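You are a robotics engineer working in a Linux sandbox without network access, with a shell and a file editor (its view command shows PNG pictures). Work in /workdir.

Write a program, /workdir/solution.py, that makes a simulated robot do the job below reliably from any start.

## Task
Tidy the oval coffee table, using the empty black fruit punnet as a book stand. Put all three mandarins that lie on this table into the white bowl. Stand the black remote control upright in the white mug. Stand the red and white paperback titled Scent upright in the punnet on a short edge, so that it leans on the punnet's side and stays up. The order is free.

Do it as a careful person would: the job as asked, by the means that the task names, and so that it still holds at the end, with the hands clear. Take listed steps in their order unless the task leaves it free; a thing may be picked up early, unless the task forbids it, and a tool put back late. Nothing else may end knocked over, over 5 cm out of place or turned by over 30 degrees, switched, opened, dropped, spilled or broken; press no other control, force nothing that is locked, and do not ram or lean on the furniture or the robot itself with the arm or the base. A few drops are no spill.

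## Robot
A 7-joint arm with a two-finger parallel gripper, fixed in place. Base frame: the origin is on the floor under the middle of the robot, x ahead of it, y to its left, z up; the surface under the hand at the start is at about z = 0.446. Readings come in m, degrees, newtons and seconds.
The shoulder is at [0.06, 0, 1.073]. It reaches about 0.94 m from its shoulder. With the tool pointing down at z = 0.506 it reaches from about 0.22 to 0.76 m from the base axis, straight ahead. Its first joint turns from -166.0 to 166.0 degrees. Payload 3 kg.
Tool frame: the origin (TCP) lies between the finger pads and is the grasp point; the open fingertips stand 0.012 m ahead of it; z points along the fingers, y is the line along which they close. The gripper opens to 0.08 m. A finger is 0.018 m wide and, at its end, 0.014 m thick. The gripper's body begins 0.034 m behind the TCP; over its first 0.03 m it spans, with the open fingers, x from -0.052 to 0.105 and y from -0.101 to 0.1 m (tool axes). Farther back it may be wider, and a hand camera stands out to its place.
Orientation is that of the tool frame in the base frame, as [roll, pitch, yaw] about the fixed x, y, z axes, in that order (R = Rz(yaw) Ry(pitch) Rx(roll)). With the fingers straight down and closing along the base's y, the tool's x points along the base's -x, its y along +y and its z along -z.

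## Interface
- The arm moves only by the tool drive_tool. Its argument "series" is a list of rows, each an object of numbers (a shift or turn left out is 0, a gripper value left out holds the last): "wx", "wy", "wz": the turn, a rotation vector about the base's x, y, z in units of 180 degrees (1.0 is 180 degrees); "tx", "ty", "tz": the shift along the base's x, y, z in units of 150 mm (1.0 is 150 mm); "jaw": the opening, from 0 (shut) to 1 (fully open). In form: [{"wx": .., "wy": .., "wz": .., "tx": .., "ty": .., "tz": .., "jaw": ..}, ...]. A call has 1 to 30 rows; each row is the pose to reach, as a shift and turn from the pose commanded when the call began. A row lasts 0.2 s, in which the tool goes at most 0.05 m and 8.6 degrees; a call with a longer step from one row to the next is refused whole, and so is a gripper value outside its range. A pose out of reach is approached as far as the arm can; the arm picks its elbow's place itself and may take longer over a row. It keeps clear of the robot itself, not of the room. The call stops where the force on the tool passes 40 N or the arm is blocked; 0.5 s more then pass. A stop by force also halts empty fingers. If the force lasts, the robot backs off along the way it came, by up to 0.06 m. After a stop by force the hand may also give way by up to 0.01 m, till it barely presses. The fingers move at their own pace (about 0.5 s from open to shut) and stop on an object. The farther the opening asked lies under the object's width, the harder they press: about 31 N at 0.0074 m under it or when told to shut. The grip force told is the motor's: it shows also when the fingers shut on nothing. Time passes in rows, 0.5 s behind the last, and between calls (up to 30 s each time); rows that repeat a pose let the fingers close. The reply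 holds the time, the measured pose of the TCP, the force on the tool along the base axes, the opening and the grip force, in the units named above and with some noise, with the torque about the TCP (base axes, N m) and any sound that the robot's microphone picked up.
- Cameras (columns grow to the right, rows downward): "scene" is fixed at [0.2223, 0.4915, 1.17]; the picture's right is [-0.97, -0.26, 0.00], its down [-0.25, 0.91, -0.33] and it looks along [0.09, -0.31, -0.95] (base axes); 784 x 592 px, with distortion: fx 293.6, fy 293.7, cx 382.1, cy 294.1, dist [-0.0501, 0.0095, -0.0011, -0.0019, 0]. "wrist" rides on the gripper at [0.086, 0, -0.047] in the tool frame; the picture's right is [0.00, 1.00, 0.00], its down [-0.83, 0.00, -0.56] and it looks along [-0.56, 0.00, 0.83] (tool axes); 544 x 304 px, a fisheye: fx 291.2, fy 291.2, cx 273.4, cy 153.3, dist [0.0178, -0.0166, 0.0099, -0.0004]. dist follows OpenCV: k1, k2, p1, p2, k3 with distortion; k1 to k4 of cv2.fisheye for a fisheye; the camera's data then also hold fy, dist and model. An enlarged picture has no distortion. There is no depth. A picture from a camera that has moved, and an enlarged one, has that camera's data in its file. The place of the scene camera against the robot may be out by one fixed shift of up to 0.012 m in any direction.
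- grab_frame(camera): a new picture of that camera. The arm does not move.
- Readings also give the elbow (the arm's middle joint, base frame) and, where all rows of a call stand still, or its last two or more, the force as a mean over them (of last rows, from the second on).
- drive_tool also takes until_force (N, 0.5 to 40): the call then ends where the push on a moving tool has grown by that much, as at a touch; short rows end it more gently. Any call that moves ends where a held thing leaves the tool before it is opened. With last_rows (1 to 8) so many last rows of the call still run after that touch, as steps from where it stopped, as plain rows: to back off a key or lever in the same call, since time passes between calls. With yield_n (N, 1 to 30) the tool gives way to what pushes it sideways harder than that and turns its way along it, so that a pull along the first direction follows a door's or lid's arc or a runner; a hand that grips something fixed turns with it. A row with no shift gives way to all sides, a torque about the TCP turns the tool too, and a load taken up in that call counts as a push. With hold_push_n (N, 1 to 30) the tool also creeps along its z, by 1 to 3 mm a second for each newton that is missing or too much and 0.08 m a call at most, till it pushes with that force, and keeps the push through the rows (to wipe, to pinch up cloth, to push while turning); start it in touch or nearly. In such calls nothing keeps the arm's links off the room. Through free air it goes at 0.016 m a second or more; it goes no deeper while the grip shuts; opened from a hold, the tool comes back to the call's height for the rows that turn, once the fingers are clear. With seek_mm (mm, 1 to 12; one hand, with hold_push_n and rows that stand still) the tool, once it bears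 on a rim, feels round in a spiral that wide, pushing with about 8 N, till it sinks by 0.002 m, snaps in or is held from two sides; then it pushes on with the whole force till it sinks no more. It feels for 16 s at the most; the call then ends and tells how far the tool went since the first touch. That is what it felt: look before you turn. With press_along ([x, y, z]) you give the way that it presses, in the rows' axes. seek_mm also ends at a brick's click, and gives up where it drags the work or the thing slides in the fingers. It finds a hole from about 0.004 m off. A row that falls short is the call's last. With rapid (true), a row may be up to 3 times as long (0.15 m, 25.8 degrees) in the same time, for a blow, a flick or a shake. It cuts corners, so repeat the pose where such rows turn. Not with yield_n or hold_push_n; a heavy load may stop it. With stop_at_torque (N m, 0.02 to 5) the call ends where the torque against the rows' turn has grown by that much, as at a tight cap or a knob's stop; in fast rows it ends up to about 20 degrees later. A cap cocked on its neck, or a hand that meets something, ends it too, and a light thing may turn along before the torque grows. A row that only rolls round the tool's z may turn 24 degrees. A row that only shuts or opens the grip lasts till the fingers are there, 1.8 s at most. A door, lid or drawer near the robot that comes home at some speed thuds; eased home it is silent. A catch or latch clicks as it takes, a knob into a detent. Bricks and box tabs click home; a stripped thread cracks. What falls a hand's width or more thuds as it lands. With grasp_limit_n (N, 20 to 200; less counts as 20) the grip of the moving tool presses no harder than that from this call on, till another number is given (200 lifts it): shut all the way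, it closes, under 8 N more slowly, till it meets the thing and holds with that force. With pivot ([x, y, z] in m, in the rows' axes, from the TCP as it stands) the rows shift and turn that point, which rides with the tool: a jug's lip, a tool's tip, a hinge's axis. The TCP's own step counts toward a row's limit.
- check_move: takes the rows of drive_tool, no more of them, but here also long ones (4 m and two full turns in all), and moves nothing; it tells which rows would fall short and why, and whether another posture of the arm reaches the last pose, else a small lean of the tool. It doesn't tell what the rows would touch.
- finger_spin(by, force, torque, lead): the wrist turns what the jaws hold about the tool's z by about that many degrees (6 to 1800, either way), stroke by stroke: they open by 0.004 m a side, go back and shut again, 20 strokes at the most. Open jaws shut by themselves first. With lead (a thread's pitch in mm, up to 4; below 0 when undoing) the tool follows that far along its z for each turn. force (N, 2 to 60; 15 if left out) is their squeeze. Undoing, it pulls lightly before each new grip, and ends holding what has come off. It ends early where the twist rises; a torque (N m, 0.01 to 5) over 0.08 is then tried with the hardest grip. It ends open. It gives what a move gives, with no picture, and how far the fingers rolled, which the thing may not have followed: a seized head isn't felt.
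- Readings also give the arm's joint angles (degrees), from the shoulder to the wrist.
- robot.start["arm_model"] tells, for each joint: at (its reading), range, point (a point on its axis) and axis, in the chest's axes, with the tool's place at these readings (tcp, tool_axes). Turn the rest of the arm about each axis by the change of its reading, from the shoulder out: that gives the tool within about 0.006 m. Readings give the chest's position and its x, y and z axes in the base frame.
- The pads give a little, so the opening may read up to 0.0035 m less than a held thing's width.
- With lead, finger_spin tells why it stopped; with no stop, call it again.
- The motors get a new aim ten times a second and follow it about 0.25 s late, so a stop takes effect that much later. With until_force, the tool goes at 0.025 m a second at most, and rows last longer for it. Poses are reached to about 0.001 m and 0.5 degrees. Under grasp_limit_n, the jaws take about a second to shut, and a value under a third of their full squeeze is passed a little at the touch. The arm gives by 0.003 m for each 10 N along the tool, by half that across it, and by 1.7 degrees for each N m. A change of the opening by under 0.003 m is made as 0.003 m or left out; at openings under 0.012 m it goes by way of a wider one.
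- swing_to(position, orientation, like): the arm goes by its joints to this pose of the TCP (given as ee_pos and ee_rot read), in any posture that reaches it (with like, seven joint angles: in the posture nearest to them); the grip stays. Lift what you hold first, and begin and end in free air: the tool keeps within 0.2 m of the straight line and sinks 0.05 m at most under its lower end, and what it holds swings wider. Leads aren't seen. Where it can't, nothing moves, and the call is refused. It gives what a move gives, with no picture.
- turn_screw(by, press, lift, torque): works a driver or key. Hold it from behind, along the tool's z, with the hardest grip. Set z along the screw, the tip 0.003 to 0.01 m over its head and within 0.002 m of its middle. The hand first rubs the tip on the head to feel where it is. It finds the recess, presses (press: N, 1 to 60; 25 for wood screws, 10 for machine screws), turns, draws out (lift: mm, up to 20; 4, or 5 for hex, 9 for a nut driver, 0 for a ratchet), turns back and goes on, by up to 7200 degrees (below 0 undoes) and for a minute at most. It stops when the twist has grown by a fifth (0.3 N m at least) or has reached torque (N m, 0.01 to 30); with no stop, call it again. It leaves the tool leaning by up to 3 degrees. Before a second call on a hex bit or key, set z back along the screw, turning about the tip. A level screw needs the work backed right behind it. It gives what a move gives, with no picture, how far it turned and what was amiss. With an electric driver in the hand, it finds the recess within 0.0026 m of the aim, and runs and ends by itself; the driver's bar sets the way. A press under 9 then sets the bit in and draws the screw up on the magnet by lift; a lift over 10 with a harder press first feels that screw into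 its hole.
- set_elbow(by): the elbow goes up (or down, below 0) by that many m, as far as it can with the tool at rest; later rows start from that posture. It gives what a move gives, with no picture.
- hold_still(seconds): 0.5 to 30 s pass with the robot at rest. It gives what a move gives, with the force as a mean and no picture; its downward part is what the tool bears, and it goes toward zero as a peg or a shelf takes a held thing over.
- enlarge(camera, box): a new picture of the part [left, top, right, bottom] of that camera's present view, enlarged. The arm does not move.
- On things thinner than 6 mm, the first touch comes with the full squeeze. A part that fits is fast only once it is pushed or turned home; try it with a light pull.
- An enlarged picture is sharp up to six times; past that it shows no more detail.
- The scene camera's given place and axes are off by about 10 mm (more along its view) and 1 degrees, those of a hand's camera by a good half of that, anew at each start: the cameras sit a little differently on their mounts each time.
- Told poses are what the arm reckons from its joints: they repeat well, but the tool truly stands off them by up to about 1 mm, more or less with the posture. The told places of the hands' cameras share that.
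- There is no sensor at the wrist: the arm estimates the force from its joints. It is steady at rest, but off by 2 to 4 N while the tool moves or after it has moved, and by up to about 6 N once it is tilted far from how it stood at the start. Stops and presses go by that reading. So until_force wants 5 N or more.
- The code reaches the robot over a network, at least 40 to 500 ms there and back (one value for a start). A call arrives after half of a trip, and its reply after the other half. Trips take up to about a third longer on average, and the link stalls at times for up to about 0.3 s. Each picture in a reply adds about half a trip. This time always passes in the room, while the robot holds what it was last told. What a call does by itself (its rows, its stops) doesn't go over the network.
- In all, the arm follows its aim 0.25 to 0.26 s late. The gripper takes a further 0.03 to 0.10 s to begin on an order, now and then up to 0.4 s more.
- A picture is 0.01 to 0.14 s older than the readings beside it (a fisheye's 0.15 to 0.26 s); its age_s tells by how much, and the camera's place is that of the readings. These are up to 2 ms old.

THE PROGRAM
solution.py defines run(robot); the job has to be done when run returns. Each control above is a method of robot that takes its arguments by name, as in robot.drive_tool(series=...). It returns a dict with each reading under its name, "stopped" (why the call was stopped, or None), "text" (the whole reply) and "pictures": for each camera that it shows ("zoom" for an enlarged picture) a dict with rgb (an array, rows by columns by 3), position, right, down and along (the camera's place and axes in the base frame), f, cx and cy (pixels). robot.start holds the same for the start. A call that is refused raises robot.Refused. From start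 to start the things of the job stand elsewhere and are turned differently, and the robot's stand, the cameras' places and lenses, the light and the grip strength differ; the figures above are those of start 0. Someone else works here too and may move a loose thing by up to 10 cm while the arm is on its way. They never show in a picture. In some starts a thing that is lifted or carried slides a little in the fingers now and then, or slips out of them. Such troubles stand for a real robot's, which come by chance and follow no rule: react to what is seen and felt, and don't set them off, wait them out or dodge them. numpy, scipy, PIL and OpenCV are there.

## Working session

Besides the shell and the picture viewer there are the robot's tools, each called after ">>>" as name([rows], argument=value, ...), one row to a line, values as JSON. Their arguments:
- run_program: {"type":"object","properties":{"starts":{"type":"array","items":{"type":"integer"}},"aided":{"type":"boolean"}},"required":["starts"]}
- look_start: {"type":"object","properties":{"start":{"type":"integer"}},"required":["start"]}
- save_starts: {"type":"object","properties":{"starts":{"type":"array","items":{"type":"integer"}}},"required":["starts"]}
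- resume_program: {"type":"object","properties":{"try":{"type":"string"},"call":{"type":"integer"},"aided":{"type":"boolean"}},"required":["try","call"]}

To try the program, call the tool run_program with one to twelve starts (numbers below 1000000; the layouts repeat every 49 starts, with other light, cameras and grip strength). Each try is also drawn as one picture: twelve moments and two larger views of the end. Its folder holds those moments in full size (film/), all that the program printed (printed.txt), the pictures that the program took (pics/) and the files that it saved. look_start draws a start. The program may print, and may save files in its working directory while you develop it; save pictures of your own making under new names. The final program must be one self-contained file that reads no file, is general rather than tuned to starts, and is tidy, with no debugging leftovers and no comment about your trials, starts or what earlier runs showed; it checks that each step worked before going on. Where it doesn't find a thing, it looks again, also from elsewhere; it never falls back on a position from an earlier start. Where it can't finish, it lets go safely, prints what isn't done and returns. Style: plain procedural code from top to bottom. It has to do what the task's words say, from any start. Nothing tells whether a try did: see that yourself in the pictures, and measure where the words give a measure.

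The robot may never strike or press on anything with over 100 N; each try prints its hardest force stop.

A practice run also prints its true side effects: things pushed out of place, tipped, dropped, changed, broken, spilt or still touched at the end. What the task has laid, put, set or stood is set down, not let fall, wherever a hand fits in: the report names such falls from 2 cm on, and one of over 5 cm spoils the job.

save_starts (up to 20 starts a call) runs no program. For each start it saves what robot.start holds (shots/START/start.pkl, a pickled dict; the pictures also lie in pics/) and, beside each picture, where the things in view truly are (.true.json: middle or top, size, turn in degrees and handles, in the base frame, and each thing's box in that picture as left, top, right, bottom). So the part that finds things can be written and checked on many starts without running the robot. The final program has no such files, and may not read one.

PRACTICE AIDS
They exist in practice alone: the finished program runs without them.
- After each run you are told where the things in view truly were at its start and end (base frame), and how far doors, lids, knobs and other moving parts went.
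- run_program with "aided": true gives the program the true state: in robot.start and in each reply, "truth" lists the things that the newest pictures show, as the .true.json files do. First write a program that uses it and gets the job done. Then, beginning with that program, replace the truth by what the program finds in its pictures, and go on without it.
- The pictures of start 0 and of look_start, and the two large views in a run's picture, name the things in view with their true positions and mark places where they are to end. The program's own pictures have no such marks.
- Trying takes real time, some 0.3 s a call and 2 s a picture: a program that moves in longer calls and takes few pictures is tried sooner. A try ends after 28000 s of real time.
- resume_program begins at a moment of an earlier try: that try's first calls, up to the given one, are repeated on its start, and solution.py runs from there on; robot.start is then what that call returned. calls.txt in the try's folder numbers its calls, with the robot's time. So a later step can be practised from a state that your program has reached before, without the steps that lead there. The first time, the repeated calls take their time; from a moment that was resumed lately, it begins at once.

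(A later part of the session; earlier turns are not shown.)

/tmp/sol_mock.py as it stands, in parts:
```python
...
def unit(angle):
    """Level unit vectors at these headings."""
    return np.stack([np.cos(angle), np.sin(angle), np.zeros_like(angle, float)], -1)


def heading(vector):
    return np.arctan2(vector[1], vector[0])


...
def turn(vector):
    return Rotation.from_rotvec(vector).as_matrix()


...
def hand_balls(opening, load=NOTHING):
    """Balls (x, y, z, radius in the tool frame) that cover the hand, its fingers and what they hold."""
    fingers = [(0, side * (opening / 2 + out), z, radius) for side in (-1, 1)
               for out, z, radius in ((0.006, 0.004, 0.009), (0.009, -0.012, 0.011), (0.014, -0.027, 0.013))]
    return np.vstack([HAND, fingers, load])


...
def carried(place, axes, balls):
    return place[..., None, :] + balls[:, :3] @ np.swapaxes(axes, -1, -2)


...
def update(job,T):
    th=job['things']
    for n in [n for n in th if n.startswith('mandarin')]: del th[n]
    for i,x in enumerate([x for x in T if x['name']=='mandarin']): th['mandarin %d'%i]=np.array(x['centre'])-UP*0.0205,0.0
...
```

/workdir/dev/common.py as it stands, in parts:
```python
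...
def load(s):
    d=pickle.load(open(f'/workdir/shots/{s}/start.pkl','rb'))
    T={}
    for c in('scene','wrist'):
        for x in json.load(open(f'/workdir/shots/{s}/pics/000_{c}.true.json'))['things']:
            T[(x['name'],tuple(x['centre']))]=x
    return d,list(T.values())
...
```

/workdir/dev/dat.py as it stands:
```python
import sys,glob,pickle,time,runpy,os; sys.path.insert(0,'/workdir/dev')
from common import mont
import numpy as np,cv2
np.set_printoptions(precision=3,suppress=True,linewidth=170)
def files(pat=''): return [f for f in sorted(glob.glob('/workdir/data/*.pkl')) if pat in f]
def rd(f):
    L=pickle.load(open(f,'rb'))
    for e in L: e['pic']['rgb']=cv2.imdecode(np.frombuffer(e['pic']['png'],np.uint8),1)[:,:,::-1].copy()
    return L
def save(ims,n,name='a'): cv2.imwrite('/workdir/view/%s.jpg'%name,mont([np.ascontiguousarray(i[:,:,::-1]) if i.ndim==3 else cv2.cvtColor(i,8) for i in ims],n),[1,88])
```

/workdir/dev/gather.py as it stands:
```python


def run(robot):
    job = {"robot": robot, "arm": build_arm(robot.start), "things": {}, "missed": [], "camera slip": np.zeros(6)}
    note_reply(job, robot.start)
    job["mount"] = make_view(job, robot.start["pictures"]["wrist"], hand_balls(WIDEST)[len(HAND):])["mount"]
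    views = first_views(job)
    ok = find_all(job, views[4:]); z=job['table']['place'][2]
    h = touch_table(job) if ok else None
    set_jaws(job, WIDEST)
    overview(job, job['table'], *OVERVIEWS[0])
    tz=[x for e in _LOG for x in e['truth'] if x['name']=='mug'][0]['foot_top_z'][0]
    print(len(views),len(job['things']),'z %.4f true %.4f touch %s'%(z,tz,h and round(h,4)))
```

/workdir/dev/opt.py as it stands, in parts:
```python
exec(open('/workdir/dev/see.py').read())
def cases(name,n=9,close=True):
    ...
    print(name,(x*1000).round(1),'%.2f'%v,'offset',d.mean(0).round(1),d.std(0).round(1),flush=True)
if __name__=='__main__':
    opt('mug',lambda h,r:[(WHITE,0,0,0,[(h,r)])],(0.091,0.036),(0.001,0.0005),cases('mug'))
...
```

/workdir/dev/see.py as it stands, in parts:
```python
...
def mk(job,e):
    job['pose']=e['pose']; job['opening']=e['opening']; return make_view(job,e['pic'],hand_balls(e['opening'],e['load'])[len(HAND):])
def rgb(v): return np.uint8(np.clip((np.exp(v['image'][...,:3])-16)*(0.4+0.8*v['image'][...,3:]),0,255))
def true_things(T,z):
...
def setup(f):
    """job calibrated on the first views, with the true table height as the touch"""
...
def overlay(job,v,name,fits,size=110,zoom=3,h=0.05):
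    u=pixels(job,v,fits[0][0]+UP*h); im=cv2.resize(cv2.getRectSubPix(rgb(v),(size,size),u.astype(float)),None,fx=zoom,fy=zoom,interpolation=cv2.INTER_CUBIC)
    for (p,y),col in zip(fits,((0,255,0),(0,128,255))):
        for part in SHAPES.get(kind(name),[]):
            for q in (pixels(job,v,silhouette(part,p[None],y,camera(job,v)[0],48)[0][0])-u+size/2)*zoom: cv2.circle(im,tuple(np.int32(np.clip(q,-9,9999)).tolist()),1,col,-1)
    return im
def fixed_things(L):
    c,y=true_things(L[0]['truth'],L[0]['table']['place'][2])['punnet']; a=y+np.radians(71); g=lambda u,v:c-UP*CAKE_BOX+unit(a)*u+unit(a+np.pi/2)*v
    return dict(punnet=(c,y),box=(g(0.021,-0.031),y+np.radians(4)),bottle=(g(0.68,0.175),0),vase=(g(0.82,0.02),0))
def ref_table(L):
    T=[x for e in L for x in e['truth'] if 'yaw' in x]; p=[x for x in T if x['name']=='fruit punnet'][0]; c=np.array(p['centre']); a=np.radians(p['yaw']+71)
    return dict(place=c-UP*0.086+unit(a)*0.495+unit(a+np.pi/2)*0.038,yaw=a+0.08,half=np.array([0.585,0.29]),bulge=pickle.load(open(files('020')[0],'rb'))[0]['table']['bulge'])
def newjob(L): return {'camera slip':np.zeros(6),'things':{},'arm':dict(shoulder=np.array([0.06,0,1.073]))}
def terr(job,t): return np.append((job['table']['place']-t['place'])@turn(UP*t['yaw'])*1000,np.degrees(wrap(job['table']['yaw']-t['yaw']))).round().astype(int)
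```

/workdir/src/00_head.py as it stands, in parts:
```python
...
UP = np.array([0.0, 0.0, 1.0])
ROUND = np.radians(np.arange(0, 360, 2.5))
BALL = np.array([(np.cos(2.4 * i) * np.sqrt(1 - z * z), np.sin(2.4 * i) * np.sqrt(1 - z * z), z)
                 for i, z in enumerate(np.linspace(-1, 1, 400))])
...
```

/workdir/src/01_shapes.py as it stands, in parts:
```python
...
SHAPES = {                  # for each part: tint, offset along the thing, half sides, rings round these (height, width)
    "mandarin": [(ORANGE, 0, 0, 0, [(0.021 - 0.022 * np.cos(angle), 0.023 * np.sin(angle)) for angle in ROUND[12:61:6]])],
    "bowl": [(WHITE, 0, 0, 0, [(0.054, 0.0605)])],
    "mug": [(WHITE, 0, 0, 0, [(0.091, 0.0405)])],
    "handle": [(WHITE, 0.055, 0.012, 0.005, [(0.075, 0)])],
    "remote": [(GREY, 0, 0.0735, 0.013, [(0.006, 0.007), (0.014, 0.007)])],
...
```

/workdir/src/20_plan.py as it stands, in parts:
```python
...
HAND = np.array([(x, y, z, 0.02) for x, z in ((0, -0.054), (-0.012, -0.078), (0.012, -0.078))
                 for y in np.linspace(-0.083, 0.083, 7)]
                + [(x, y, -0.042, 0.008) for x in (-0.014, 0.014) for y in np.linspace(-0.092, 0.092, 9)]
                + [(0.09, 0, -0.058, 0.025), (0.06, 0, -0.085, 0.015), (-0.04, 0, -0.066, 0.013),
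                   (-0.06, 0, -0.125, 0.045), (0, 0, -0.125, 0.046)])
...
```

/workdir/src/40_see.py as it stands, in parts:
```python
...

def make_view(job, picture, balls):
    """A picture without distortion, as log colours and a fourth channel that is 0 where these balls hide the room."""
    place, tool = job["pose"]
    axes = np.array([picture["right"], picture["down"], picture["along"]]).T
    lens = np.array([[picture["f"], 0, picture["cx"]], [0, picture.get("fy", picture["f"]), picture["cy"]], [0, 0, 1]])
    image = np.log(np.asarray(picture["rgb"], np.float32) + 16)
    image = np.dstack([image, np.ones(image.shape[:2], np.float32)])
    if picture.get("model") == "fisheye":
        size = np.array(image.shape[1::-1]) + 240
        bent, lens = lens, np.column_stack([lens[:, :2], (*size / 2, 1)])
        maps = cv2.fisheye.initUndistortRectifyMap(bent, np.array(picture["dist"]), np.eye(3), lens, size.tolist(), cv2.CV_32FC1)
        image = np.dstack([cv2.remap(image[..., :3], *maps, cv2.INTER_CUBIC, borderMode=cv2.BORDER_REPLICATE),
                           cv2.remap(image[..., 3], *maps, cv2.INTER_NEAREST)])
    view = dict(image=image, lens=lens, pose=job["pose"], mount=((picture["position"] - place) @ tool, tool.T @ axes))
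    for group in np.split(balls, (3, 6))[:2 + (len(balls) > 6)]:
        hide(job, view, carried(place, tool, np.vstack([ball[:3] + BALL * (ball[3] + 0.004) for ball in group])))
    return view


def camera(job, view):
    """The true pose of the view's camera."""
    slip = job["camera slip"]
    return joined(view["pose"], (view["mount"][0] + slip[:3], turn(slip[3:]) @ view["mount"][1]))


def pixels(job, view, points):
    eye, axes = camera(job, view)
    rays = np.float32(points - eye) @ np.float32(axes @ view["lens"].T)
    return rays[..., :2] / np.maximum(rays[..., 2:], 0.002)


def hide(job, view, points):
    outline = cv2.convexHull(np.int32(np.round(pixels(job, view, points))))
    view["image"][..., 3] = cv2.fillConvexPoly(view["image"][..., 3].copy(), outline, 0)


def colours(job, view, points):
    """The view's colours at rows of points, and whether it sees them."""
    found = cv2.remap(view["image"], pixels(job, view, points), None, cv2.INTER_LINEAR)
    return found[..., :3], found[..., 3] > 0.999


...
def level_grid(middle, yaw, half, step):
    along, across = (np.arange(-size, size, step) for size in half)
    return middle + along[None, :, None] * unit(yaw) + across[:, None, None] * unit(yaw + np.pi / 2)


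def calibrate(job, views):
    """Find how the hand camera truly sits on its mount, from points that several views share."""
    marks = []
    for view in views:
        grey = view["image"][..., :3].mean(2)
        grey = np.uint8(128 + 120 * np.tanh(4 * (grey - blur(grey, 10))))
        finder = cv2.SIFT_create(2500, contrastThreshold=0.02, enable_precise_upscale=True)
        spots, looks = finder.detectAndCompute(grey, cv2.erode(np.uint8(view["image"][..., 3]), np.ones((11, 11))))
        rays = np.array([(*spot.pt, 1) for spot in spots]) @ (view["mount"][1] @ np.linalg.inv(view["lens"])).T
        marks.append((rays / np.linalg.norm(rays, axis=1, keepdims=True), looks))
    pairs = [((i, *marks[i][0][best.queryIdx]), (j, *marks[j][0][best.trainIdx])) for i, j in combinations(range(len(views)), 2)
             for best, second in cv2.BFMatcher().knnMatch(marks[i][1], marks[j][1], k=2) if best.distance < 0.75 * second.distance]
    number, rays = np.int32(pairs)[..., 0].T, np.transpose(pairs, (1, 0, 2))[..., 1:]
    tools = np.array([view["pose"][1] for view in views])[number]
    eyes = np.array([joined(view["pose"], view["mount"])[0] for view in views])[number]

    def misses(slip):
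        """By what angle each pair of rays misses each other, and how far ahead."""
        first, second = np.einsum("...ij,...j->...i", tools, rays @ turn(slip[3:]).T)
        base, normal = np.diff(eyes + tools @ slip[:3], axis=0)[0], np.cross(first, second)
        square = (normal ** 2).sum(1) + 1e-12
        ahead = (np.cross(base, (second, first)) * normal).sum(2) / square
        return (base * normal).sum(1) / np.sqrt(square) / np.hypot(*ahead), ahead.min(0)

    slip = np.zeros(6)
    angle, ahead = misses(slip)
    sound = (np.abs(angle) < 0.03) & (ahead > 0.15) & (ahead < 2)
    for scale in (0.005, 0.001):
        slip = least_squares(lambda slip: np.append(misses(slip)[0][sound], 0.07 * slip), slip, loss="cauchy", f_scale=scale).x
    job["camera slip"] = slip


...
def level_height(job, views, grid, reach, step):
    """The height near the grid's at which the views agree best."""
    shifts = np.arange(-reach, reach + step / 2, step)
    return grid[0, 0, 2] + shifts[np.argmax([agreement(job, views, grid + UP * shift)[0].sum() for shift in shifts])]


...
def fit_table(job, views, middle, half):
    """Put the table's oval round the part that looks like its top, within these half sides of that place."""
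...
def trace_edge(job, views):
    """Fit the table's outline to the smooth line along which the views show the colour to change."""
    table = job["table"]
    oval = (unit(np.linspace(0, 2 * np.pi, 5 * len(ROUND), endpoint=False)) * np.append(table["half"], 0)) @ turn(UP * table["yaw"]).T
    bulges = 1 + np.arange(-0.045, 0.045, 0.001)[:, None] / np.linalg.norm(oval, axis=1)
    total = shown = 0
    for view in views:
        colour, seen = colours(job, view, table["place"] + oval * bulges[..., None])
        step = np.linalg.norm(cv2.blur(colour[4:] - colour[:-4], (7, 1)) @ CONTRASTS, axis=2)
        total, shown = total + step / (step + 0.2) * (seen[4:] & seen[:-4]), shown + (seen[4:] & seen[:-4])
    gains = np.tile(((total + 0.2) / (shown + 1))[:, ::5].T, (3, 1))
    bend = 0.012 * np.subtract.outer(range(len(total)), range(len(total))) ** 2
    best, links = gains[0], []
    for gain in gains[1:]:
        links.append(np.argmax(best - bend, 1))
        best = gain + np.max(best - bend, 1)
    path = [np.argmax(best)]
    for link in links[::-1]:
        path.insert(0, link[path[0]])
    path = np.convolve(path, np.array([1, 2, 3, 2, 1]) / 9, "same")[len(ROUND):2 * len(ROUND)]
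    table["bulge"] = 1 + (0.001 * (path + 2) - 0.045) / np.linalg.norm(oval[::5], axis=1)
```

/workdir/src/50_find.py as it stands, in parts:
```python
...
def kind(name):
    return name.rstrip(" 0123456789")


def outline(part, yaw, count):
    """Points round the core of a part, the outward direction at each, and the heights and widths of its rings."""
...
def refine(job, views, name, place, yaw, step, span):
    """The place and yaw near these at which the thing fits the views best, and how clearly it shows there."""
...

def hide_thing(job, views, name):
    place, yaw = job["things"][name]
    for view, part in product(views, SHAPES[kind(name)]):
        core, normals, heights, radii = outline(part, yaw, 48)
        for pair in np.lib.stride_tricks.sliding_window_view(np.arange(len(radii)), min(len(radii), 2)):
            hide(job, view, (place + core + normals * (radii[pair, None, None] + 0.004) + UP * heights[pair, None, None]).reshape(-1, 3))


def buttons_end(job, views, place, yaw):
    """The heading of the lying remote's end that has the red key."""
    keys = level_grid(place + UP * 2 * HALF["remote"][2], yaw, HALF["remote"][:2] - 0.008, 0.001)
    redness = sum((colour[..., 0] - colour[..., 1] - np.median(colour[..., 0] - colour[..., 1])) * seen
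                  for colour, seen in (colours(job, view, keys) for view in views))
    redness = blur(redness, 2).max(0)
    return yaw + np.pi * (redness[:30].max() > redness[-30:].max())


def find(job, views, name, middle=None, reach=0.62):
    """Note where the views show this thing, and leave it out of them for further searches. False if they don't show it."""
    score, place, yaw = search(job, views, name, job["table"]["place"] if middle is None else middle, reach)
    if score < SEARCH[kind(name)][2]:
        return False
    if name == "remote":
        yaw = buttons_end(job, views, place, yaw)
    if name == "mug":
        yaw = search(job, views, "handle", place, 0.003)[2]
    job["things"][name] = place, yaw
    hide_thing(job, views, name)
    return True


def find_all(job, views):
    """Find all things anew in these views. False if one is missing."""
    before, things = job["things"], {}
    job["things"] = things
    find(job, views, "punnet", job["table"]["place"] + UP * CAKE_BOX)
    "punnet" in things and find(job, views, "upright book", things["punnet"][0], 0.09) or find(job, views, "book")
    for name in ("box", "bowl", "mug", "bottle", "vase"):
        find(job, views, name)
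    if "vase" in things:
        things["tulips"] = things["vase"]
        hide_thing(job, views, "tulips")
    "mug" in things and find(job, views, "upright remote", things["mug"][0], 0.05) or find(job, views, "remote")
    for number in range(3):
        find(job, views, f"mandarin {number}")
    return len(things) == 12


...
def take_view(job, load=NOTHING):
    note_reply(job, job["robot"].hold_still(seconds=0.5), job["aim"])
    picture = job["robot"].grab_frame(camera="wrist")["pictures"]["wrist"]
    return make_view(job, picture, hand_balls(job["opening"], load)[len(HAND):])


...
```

View /workdir/view/a.jpg

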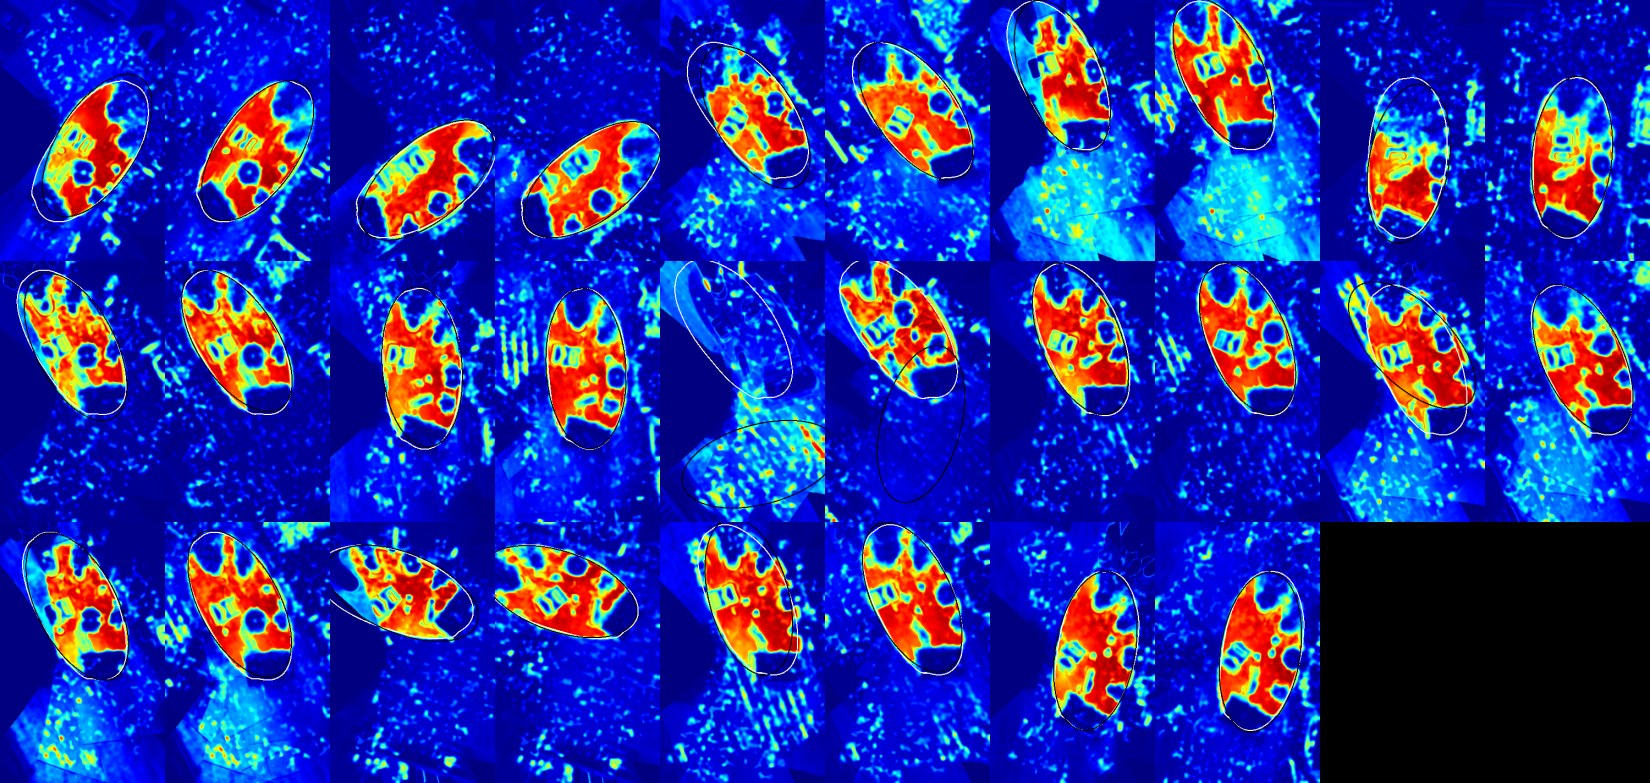

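```bash
cd /workdir; cat /tmp/dryall.txt | awk '{print $1,$2,$3,NF,$(NF-7),$(NF-6),$(NF-5),$(NF-4),$(NF-3)}' | head -0; python - <<'E'
s=open('/workdir/src/40_see.py').read()
a=s.index('    slip = np.zeros(6)\n'); b=s.index('    job["camera slip"] = slip')
s=s[:a]+'''    def errors(slip, scale):
        return np.append(np.sqrt(np.log1p((misses(slip)[0][sound] / scale) ** 2)), slip / 0.005)

    slip = np.zeros(6)
    angle, ahead = misses(slip)
    sound = (np.abs(angle) < 0.03) & (ahead > 0.15) & (ahead < 2)
    for scale in (0.005, 0.001):
        slip = least_squares(errors, slip, args=(scale,)).x
'''+s[b:]
open('/workdir/src/40_see.py','w').write(s)
E
cat > dev/ev2.py <<'E'
# first survey, offline
exec(open('/workdir/dev/see.py').read())
_search=search; SC={}
def search(job,views,name,middle,reach):
    r=_search(job,views,name,middle,reach); SC[name]=r[0]; return r
def report(job,T):
    out=[]
    for n,s in SC.items():
        t='%s%s %2.0f'%(n[0]+n[-2:] if n.startswith('up') else n[:3],'' if n in job['things'] or n=='handle' else '-',s*100)
        c=[T[k] for k in T if kind(k)==kind(n)]
        if n in job['things'] and c and not n.startswith('up'):
            p,yw=job['things'][n]; q,y=min(c,key=lambda r:np.linalg.norm(r[0]-p)); d=np.linalg.norm((p-q)[:2])*1000; per=180 if n in('box','punnet') else 360; a=(np.degrees(yw-y)+per/2)%per-per/2
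            if d>(12 if n in('vase','bottle','box') else 2.5): t+=' D%.0f'%d
            if n in('remote','book','punnet','box','mug') and abs(a)>(10 if n=='mug' else 1.5): t+=' A%.0f'%a
        out.append(t)
    SC.clear(); return '|'.join(out)
if __name__=='__main__':
  for f in sum([files(a) for a in sys.argv[1:]],[]):
    L=rd(f); t=L[0]['table']=ref_table(L); job=newjob(L); V=[mk(job,e) for e in L if e['tag']=='rough']; calibrate(job,V)
    a=heading(np.mean([v['pose'][0] for v in V],0)-job['arm']['shoulder']); mid=np.array([0.06,0,0.446])+unit(a)*0.35
    fit_table(job,V,mid,(0.7,1.1)); e0=terr(job,t); n=len(V)
    V+=[mk(job,e) for e in L if e['tag']=='first']; calibrate(job,V); fit_table(job,V,mid,(0.7,1.1))
    find_all(job,V); trace_edge(job,V); T=fixed_things(L); T.update(true_things(L[6]['truth'],t['place'][2]))
    pickle.dump(job,open('/tmp/job_'+os.path.basename(f),'wb'))
    print(f[-8:-4],e0,terr(job,t),report(job,T),flush=True)
E
python dev/ev2.py 026 027; grep -c . /tmp/dryall.txt; grep -v "LEFT \[\] \[\]" /tmp/dryall.txt
```

```text
t983 [58  5 19 -3] [ 8 -4  3 -1] pun 46 A-3|uok- 14|boo 71|box 34|bow 89|mug 80|han 58|bot 51|vas 21|ute- 10|rem 44|man 74|man 70|man 69
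t985 [  1  -1 -10  -5] [18 -4  1 -2] pun 36 D14|uok- 11|boo 79|box 35|bow 92|mug 77|han 58|bot 45|vas 36|ute- 12|rem 59|man 64|man 61|man 59
rt10 [-65   3  13   6] [-22   7   1   4] pun 54 D4|uok- 12|boo 79|box 40|bow 92|mug 78 D3|han 62|bot 37|vas 25|ute- 10|rem 46|man 73 D3|man 69|man 67
1006 [-160   30    6    9] [43 -3  1  1] pun 59|uok- 11|boo 71|box 36|bow 94|mug 82|han 59|bot 40|vas 18|ute- 18|rem 44|man 67|man 65|man 63
1013 [-46  13  -5   5] [13 -4  2  0] pun 52|uok- 14|boo 69|box 38|bow 92|mug 82|han 56|bot 38|vas 20|ute- 12|rem 54|man 50|man 45|man 37
art3 [-32  -2  21   3] [21  2  1 -2] pun 54|uok-  9|boo 70|box 46|bow 91|mug 82|han 65|bot 38|vas 29|ute- 13|rem 62|man 66|man 49|man 48
rt31 [ 9 -1  9 -3] [21 -1  1 -3] pun 55|uok- 11|boo 69 D3|box 40|bow 98|mug 89|han 62|bot 41|vas 30|ute- 13|rem 64|man 61|man 58|man 57
rt37 [-48  12 -19   1] [-31   9  -3   1] pun- 30|boo 33|box 41|bow 56|mug 60 D4|han 36|bot 29|vas 21|ute-  9|rem 42|man 39|man 36|man 33 D3
rt49 [  8 -22  24  -1] [14 -7  1 -1] pun 53|uok- 12|boo 74|box 40|bow 92|mug 90|han 51|bot 44|vas 30|ute- 12|rem 55|man 73|man 73|man 66
rt51 [148 -24   7 -15] [ 4  2 -2  2] pun 46 D5|uok- 10|boo 75|box 33|bow 93 D3|mug 81 D4|han 62|bot 41|vas 23|ute- 13|rem 60|man 62 D3|man 61|man 57
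rt52 [-10   1   3   0] [17  1  2  0] pun 58|uok- 12|boo 64|box 45|bow 96|mug 91|han 64|bot 46|vas 30|ute- 10|rem 51|man 72 D3|man 66|man 64
rt55 [-32   2   6   3] [-9 -6 -1  1] pun 50|uok- 12|boo 70|box 38|bow 92|mug 89|han 63|bot 38|vas 25|ute- 12|rem 53|man 57|man 53|man 52
t993 [35 -5 -9  2] [35 -5  1 -1] pun 54 A2|uok- 11|boo 73 D3|box 39|bow 91|mug 83|han 67|bot 43|vas 25|ute- 10|rem 57|man 63|man 62|man 60
t999 [ -8 -11   7  -1] [ -8 -11   1  -1] pun 53|uok- 16|boo 79 D3|box 38|bow 94 D3|mug 93 D3|han 67|bot 45|vas 36|ute- 14|rem 56|man 84|man 81|man 78
42
xargs: timeout: terminated by signal 9
```

```bash
cd /workdir; free -m | head -2; tail -3 /tmp/dryall.txt | cut -c1-100; python - <<'E'
s=open('/workdir/src/40_see.py').read()
s=s.replace('''        return np.append(np.sqrt(np.log1p((misses(slip)[0][sound] / scale) ** 2)), slip / 0.005)
''','''        angles = misses(slip)[0][sound] / scale
        return np.append(np.sign(angles) * np.sqrt(np.log1p(angles ** 2)), slip / PRIOR)
''').replace("    job[\"camera slip\"] = slip","    job[\"camera slip\"] = slip\n    job['dbg']=(number[:,sound],misses(slip)[0][sound],misses(slip)[1][sound])")
open('/tmp/see2.py','w').write(s)
E
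cat > /tmp/v.py <<'E'
exec(open('/workdir/dev/see.py').read()); exec(open('/tmp/see2.py').read())
for f in [files('027_start'+s)[0] for s in('10.','51','999','993','31')]:
    L=rd(f); t=ref_table(L); job=pickle.load(open('/tmp/job_'+os.path.basename(f),'rb')); V=[mk(job,e) for e in L if e['tag'] in('rough','first')]; T=true_things(L[6]['truth'],0)
    for PRIOR in(0.005,0.02):
        calibrate(job,V); z=level_height(job,V,level_grid(t['place'],t['yaw'],t['half']*0.7,0.003),0.008,0.0005)
        d=[(refine(job,V[4:7],n,T[n][0]+UP*z,T[n][1],0.003,0)[1]-T[n][0])[:2]*1000 for n in('bowl','mug','book')]
        n,r,a=job['dbg']; rot=np.isin(n,(7,8)).any(0)
        print(f[-8:-4],(job['camera slip']*1000).round(1),'z %.1f'%((z-t['place'][2])*1000),np.mean(d,0).round(1),np.std(d,0).round(1),len(r),rot.sum(),np.median(np.abs(r)).round(4),np.median(np.abs(r[rot])).round(4))
E
python /tmp/v.py
```

```text
               total        used        free      shared  buff/cache   available
Mem:            3984         309        3540          13         353        3674
38 36s T250 pulll mandl 14 mandl 5 mandl 11 retul remog bookt bookt LEFT [] [] [0.002 0.002 0.   ]
39 30s T250 pulll mandl 14 mandl 10 mandl 7 retul remog bookt bookt LEFT [] [] [ 0.003 -0.001  0.   
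40 36s T266 pulll mandl 14 mandl 8 mandl 11 retul remog bookt bookt LEFT [] [] [0.003 0.    0.   ]
rt10 [-4.5  4.1  0.2 -7.5 -3.3 11.3] z 1.0 [0.2 2. ] [0.6 0.3] 5773 2023 0.0005 0.0005
rt10 [-4.5  4.1  0.2 -7.5 -3.3 11.3] z 1.0 [0.2 2. ] [0.6 0.3] 5773 2023 0.0005 0.0005
rt51 [-1.7  4.3  0.8 -3.9 -0.1 -4.2] z -1.5 [ 1.2 -2.4] [1.5 0.4] 3146 1003 0.0006 0.0005
rt51 [-1.7  4.3  0.8 -3.9 -0.1 -4.2] z -1.5 [ 1.2 -2.4] [1.5 0.4] 3146 1003 0.0006 0.0005
t999 [-1.3  4.8 -0.2 -3.9  3.2 -0.5] z 0.5 [-2.8 -0.1] [0.3 0.8] 3466 904 0.0005 0.0006
t999 [-1.3  4.8 -0.2 -4.   3.3 -0.5] z 0.5 [-2.8 -0.1] [0.3 0.8] 3466 904 0.0005 0.0006
t993 [ 4.7 -1.9 -3.6 -1.1 -3.7 -3.6] z 0.0 [1.7 1. ] [0.3 0.9] 3796 821 0.0005 0.0005
t993 [ 4.7 -1.9 -3.6 -1.1 -3.7 -3.6] z 0.0 [1.7 1. ] [0.3 0.9] 3796 821 0.0005 0.0005
rt31 [  0.2  -0.1   2.5   5.7 -11.5  -1.1] z 1.0 [ 0.5 -0.9] [0.5 1.1] 2717 860 0.0005 0.0006
rt31 [  0.2  -0.1   2.5   5.7 -11.5  -1.1] z 1.0 [ 0.5 -1. ] [0.5 1.1] 2717 860 0.0005 0.0006
```

```bash
cd /workdir; python - <<'E'
s=open('/workdir/src/40_see.py').read()
s=s.replace('''        return np.append(np.sqrt(np.log1p((misses(slip)[0][sound] / scale) ** 2)), slip / 0.005)
''','''        angles = misses(slip)[0][sound] / scale
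        return np.append(np.sign(angles) * np.sqrt(np.log1p(angles ** 2)), slip / 0.003)
''')
open('/workdir/src/40_see.py','w').write(s)
E
cat > dev/ev3.py <<'E'
exec(open('/workdir/dev/see.py').read())
ims=[]
for f in sum([files(a) for a in sys.argv[1:]],[]):
    L=rd(f); job=pickle.load(open('/tmp/job_'+os.path.basename(f),'rb')); V=[mk(job,e) for e in L if e['tag'] in('rough','first')]; t=job['table']
    for n in job['things']: hide_thing(job,V,n)
    trace_edge(job,V)
    a=np.radians(np.arange(90,450,0.25)); o=(unit(a)*np.append(t['half'],0))@turn(UP*t['yaw']).T; r=np.linalg.norm(o,axis=1); b=1+np.arange(-0.05,0.05,0.00125)[:,None]/r
    C,S=map(np.array,zip(*[colours(job,v,t['place']+o*b[...,None]) for v in V])); m=(C*S[...,None]).sum(0)/(S.sum(0)[...,None]+1e-6)
    im=np.uint8(np.clip((np.exp(m)-16)*1.5,0,255)); e=((np.interp(a,ROUND,t['bulge'],period=2*np.pi)-1)*r+0.05)/0.00125
    for x in range(0,len(a),10): cv2.circle(im,(x,int(round(e[x]))),1,(0,255,255),-1)
    ims.append(im)
save(ims,1)
E
python dev/ev3.py 026 027
```

```text
(no output)
```

View /workdir/view/a.jpg

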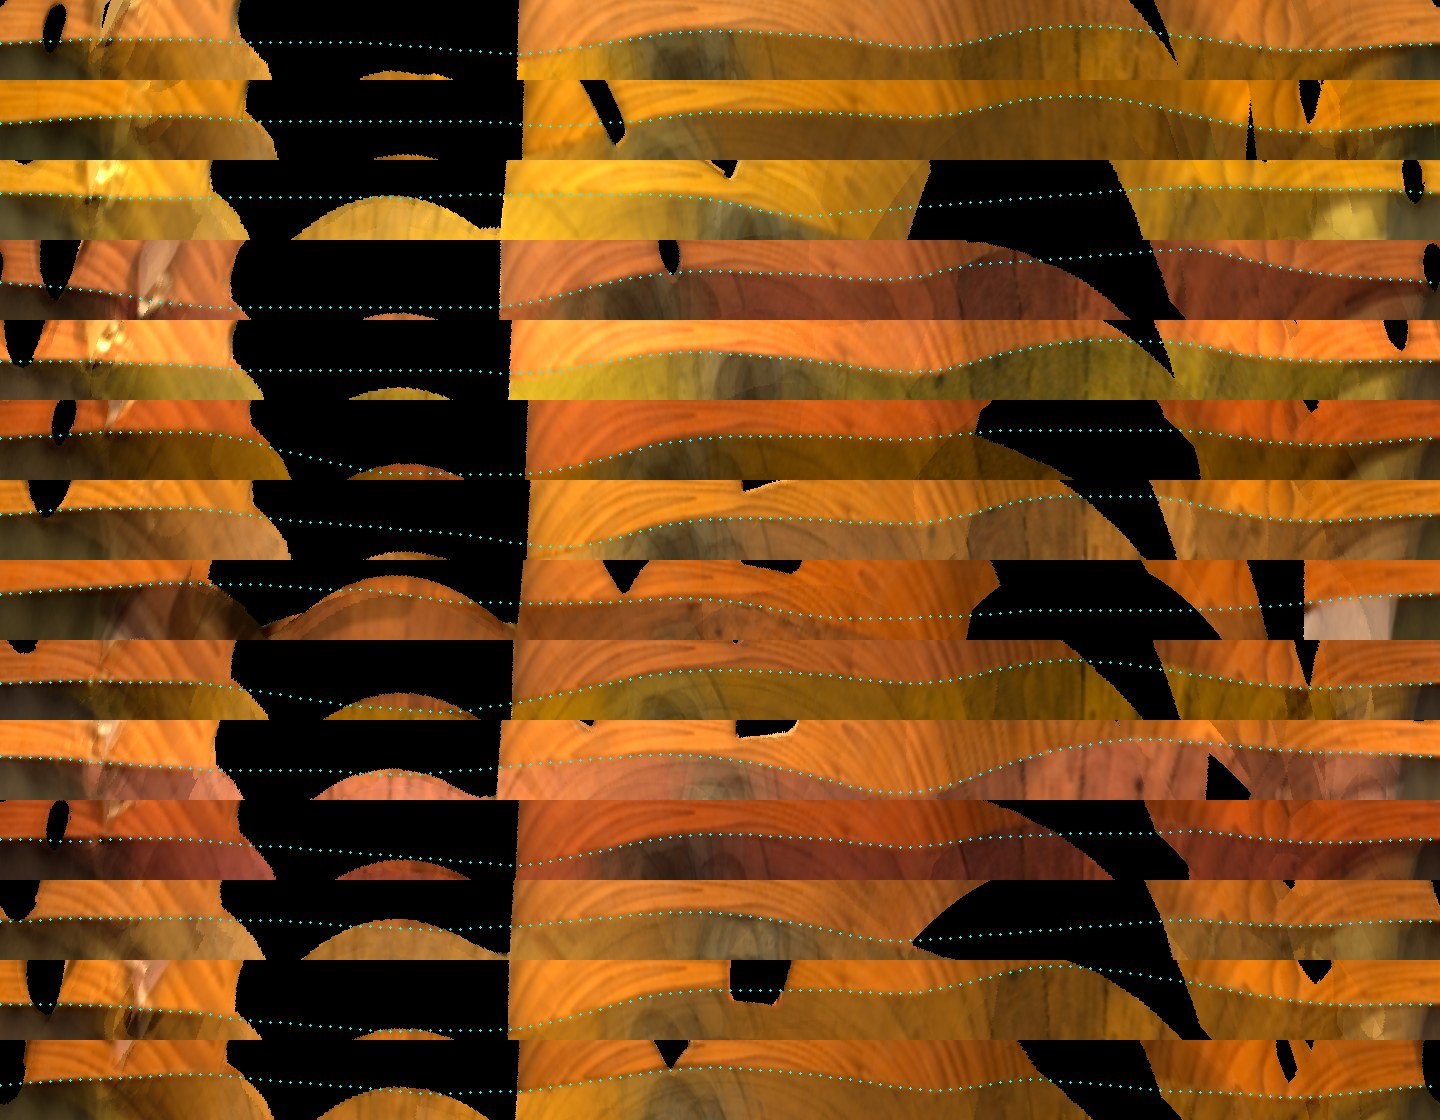

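```bash
cd /workdir; sed -i 's/np.arange(-0.045, 0.045, 0.001)/np.arange(-0.07, 0.07, 0.001)/; s/(path + 2) - 0.045)/(path + 2) - 0.07)/' src/40_see.py; cat > dev/ev4.py <<'E'
# later surveys of the aided runs
import sys; A=sys.argv[1:]; __name__='x'; exec(open('/workdir/dev/ev2.py').read())
import collections; S=collections.defaultdict(list)
for f in sum([files(a) for a in A],[]):
    L,job=setup(f); z=job['table']['place'][2]; i=1
    while i<len(L)-1:
        if L[i]['tag']==L[i+1]['tag']=='over':
            V=[mk(job,e) for e in L[i:i+2]]; T=true_things(max(L[i]['truth'],L[i+1]['truth'],key=len),z); T={**fixed_things(L),**T}; find_all(job,V); th=job['things']
            for n,s in SC.items():
                inb=kind(n)=='mandarin' and n in th and 'bowl' in th and np.linalg.norm((th[n][0]-th['bowl'][0])[:2])<0.05
                c=[np.linalg.norm((T[k][0]-th[n][0])[:2])*1000 for k in T if kind(k)==kind(n) and n in th]
                S[kind(n)+' in'*int(inb)+('' if n in T or n=='handle' else ' ABSENT')].append((s,min(c) if c else 0,f[-7:-4],i))
            i+=1
        i+=1
for k,a in sorted(S.items()):
    s=np.array([x[:2] for x in a]); w=sorted(a,key=lambda x:-x[0] if 'ABS' in k else x[0])[0]; e=max(a,key=lambda x:x[1])
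    print('%-22s'%k,len(a),np.percentile(s[:,0],[0,10,50,100]).round(2),w[2:],'err',np.percentile(s[:,1],[50,90,100]).round(1),e[2:])
E
(python dev/ev4.py 023_start1 023_start2 023_start3 > /tmp/a.txt & python dev/ev4.py 023_start4 023_start5 023_start6 > /tmp/b.txt; wait); cat /tmp/a.txt /tmp/b.txt
```

```text
book                   38 [0.63 0.63 0.75 0.8 ] ('319', 41) err [0.  1.7 3. ] ('216', 37)
book ABSENT            6 [0.2  0.23 0.69 0.77] ('164', 33) err [0. 0. 0.] ('164', 33)
bottle                 47 [0.37 0.43 0.49 0.53] ('319', 11) err [3.  4.  4.1] ('271', 19)
bowl                   47 [0.89 0.91 0.96 0.99] ('216', 34) err [1.1 1.5 1.9] ('164', 11)
box                    47 [0.47 0.48 0.51 0.56] ('271', 27) err [ 9.1 10.2 11. ] ('t24', 22)
handle                 47 [0.58 0.61 0.67 0.81] ('271', 15) err [0. 0. 0.] ('164', 11)
mandarin               141 [0.27 0.29 0.4  0.89] ('216', 37) err [ 61.6 383.6 494.5] ('271', 30)
mug                    47 [0.61 0.69 0.88 0.97] ('216', 34) err [0.8 1.6 2. ] ('164', 11)
punnet                 47 [0.48 0.54 0.57 0.72] ('164', 33) err [14.7 18.2 22.6] ('164', 33)
remote                 28 [0.48 0.49 0.51 0.65] ('319', 11) err [0.2 1.9 2.2] ('164', 15)
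remote ABSENT          18 [0.49 0.49 0.53 0.65] ('371', 34) err [0. 0. 0.] ('164', 26)
upright book           6 [0.28 0.28 0.32 0.64] ('271', 34) err [  4.7  62.6 101.2] ('216', 41)
upright book ABSENT    41 [0.23 0.29 0.33 0.45] ('271', 11) err [0. 0. 0.] ('164', 11)
upright remote         18 [0.34 0.35 0.43 0.53] ('t24', 26) err [14.  40.1 40.8] ('216', 34)
upright remote ABSENT  29 [0.15 0.16 0.25 0.41] ('271', 23) err [0. 0. 0.] ('164', 11)
vase                   47 [0.27 0.29 0.32 0.44] ('319', 26) err [12.5 13.6 14.1] ('216', 30)
book                   28 [0.22 0.22 0.24 0.77] ('497', 11) err [0.  5.1 5.8] ('548', 31)
book ABSENT            5 [0.22 0.22 0.22 0.24] ('548', 38) err [0. 0. 0.] ('446', 46)
bottle                 48 [0.4  0.4  0.47 0.56] ('497', 15) err [4.  6.1 6.3] ('548', 23)
bowl                   48 [0.88 0.91 0.95 0.98] ('446', 39) err [1.3 4.2 4.5] ('548', 34)
box                    48 [0.41 0.42 0.48 0.56] ('446', 11) err [ 8.7  9.9 10. ] ('598', 32)
handle                 48 [0.56 0.59 0.66 0.8 ] ('497', 38) err [0. 0. 0.] ('429', 11)
mandarin               144 [0.27 0.3  0.38 0.89] ('446', 46) err [143.  392.2 490.8] ('548', 34)
mug                    48 [0.21 0.61 0.88 0.94] ('548', 31) err [1.8 2.8 3.7] ('548', 23)
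punnet                 48 [0.49 0.53 0.58 0.61] ('598', 36) err [17.1 20.1 23.7] ('548', 38)
remote                 30 [0.38 0.38 0.55 0.69] ('650', 11) err [0.  2.4 2.5] ('548', 19)
remote ABSENT          18 [0.26 0.3  0.55 0.67] ('429', 23) err [0. 0. 0.] ('429', 23)
upright book           6 [0.26 0.26 0.3  0.39] ('650', 38) err [  6.1 110.3 113.1] ('598', 36)
upright book ABSENT    42 [0.27 0.31 0.34 0.41] ('598', 25) err [0. 0. 0.] ('429', 11)
upright remote         18 [0.22 0.22 0.36 0.45] ('548', 31) err [17.6 54.2 65.5] ('446', 46)
upright remote ABSENT  30 [0.18 0.22 0.33 0.43] ('497', 27) err [0. 0. 0.] ('429', 11)
vase                   48 [0.3  0.31 0.33 0.46] ('548', 27) err [ 9.3 14.5 14.9] ('497', 31)
```

```bash
cd /workdir; python - <<'E'
s=open('/workdir/src/40_see.py').read()
a=s.index('def make_view'); b=s.index('def camera')
s=s[:a]+'''def make_view(job, picture, load):
    """A picture of the hand camera as log colours without distortion, with a mask of what the hand and its load leave clear."""
    place, tool = job["pose"]
    axes = np.array([picture["right"], picture["down"], picture["along"]]).T
    image = np.log(np.asarray(picture["rgb"], np.float32) + 16)
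    size = np.array(image.shape[1::-1]) + 280
    bent = np.array([[picture["f"], 0, picture["cx"]], [0, picture["fy"], picture["cy"]], [0, 0, 1]])
    lens = np.column_stack([bent[:, :2], (*size / 2, 1)])
    maps = cv2.fisheye.initUndistortRectifyMap(bent, np.array(picture["dist"]), np.eye(3), lens, size.tolist(), cv2.CV_32FC1)
    view = dict(image=cv2.remap(image, *maps, cv2.INTER_CUBIC, borderMode=cv2.BORDER_REPLICATE),
                clear=cv2.remap(np.ones(image.shape[:2], np.uint8), *maps, cv2.INTER_NEAREST),
                lens=lens, pose=job["pose"], mount=((picture["position"] - place) @ tool, tool.T @ axes))
    for balls in np.split(hand_balls(job["opening"], load)[len(HAND):], (3, 6)):
        if len(balls):
            hide(job, view, carried(place, tool, np.vstack([ball[:3] + BALL * (ball[3] + 0.004) for ball in balls])))
    return view


'''+s[b:]
s=s.replace('''    outline = cv2.convexHull(np.int32(np.round(pixels(job, view, points))))
    view["image"][..., 3] = cv2.fillConvexPoly(view["image"][..., 3].copy(), outline, 0)
''','''    cv2.fillConvexPoly(view["clear"], cv2.convexHull(np.int32(np.round(pixels(job, view, points)))), 0)
''').replace('''    found = cv2.remap(view["image"], pixels(job, view, points), None, cv2.INTER_LINEAR)
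    return found[..., :3], found[..., 3] > 0.999
''','''    spots = pixels(job, view, points)
    return cv2.remap(view["image"], spots, None, cv2.INTER_LINEAR), cv2.remap(view["clear"], spots, None, cv2.INTER_NEAREST) > 0
''').replace('view["image"][..., :3].mean(2)','view["image"].mean(2)').replace('np.uint8(view["image"][..., 3])','view["clear"]')
open('/workdir/src/40_see.py','w').write(s)
s=open('/workdir/src/50_find.py').read()
s=s.replace('''make_view(job, picture, hand_balls(job["opening"], load)[len(HAND):])''','make_view(job, picture, load)')
a=s.index('def hide_thing'); b=s.index('def buttons_end')
s=s[:a]+'''def without_others(job, views, name):
    """These views with the known things masked, but for the named one and what that stands in."""
    views = [dict(view, clear=view["clear"].copy()) for view in views]
    for other, (place, yaw) in job["things"].items():
        for part in SHAPES[kind(other)] * (other not in (name, *STANDS_IN.get(kind(name), ()))):
            core, normals, heights, radii = outline(part, yaw, 48)
            rings = place + core + normals * (radii[:, None, None] + 0.003) + UP * heights[:, None, None]
            for view, low in product(views, range(len(rings))):
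                hide(job, view, np.vstack(rings[low:low + 2]))
    return views


'''+s[b:]
s=s.replace('''    """Note where the views show this thing, and leave it out of them for further searches. False if they don't show it."""
''','''    """Note where the views show this thing. False if they don't show it."""
    views = without_others(job, views, name)
''').replace('''    hide_thing(job, views, name)
''','').replace('''        hide_thing(job, views, "tulips")
''','')
open('/workdir/src/50_find.py','w').write(s)
s=open('/workdir/dev/see.py').read()
s=s.replace("hand_balls(e['opening'],e['load'])[len(HAND):]","e['load']").replace("v['image'][...,3:]","v['clear'][...,None]")
open('/workdir/dev/see.py','w').write(s)
E
echo 'STANDS_IN = {"mandarin": ["bowl"], "punnet": ["box"], "upright book": ["punnet", "box"], "upright remote": ["mug"]}' >> src/01_shapes.py
sed -i 's/hand_balls(WIDEST)\[len(HAND):\])/NOTHING)/' dev/gather.py; sed -i "s/    for n in job\['things'\]: hide_thing(job,V,n)/    V=without_others(job,V,'table')/" dev/ev3.py
cat > /tmp/v.py <<'E'
exec(open('/workdir/dev/see.py').read())
ims=[]
for f in [files('023_start'+s)[0] for s in('164','216','497','548','598')]:
    L,job=setup(f); z=job['table']['place'][2]; E=[e for e in L if e['tag']=='over'][-2:]; V=[mk(job,e) for e in E]; T=true_things(E[0]['truth']+E[1]['truth'],z)
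    ims+=[overlay(job,v,'x',[T['mug']],120,2,0.12) for v in V]+[overlay(job,v,'x',[T['punnet']],240,1,0.1) for v in V]+[overlay(job,v,'x',[T['bowl']],80,3,0.04) for v in V]
    print([(x['name'][-5:],((np.array(x['centre'])-T[dict(t='mug',p='punnet',m='bowl')[x['name'][0]]][0])*1000).round().astype(int).tolist(),x['tilt']) for x in E[0]['truth'] if x['name'] in('television remote','paperback','mandarin')])
save(ims,6)
E
python /tmp/v.py
```

```text
[('darin', [-8, -15, 26], 23), ('darin', [28, -10, 49], 47), ('emote', [-1, 1, 88], 90), ('rback', [43, -30, 97], 103), ('darin', [1, 26, 39], 34)]
[('darin', [-20, 18, 39], 27), ('darin', [10, -11, 27], 47), ('emote', [0, 0, 88], 90), ('rback', [47, -25, 97], 77), ('darin', [-15, -29, 57], 20)]
[('darin', [-11, -28, 51], 31), ('darin', [-15, 8, 27], 18), ('emote', [1, 1, 87], 90), ('rback', [43, -30, 97], 79), ('darin', [24, -6, 37], 83)]
[('darin', [17, 20, 37], 15), ('darin', [-5, -19, 27], 22), ('emote', [1, 1, 88], 90), ('rback', [18, -50, 97], 77), ('darin', [-25, 11, 46], 32)]
[('darin', [-10, 14, 28], 32), ('darin', [22, 21, 56], 30), ('emote', [-15, 1, 85], 111), ('rback', [11, -53, 97], 78), ('darin', [17, -17, 36], 37)]
```

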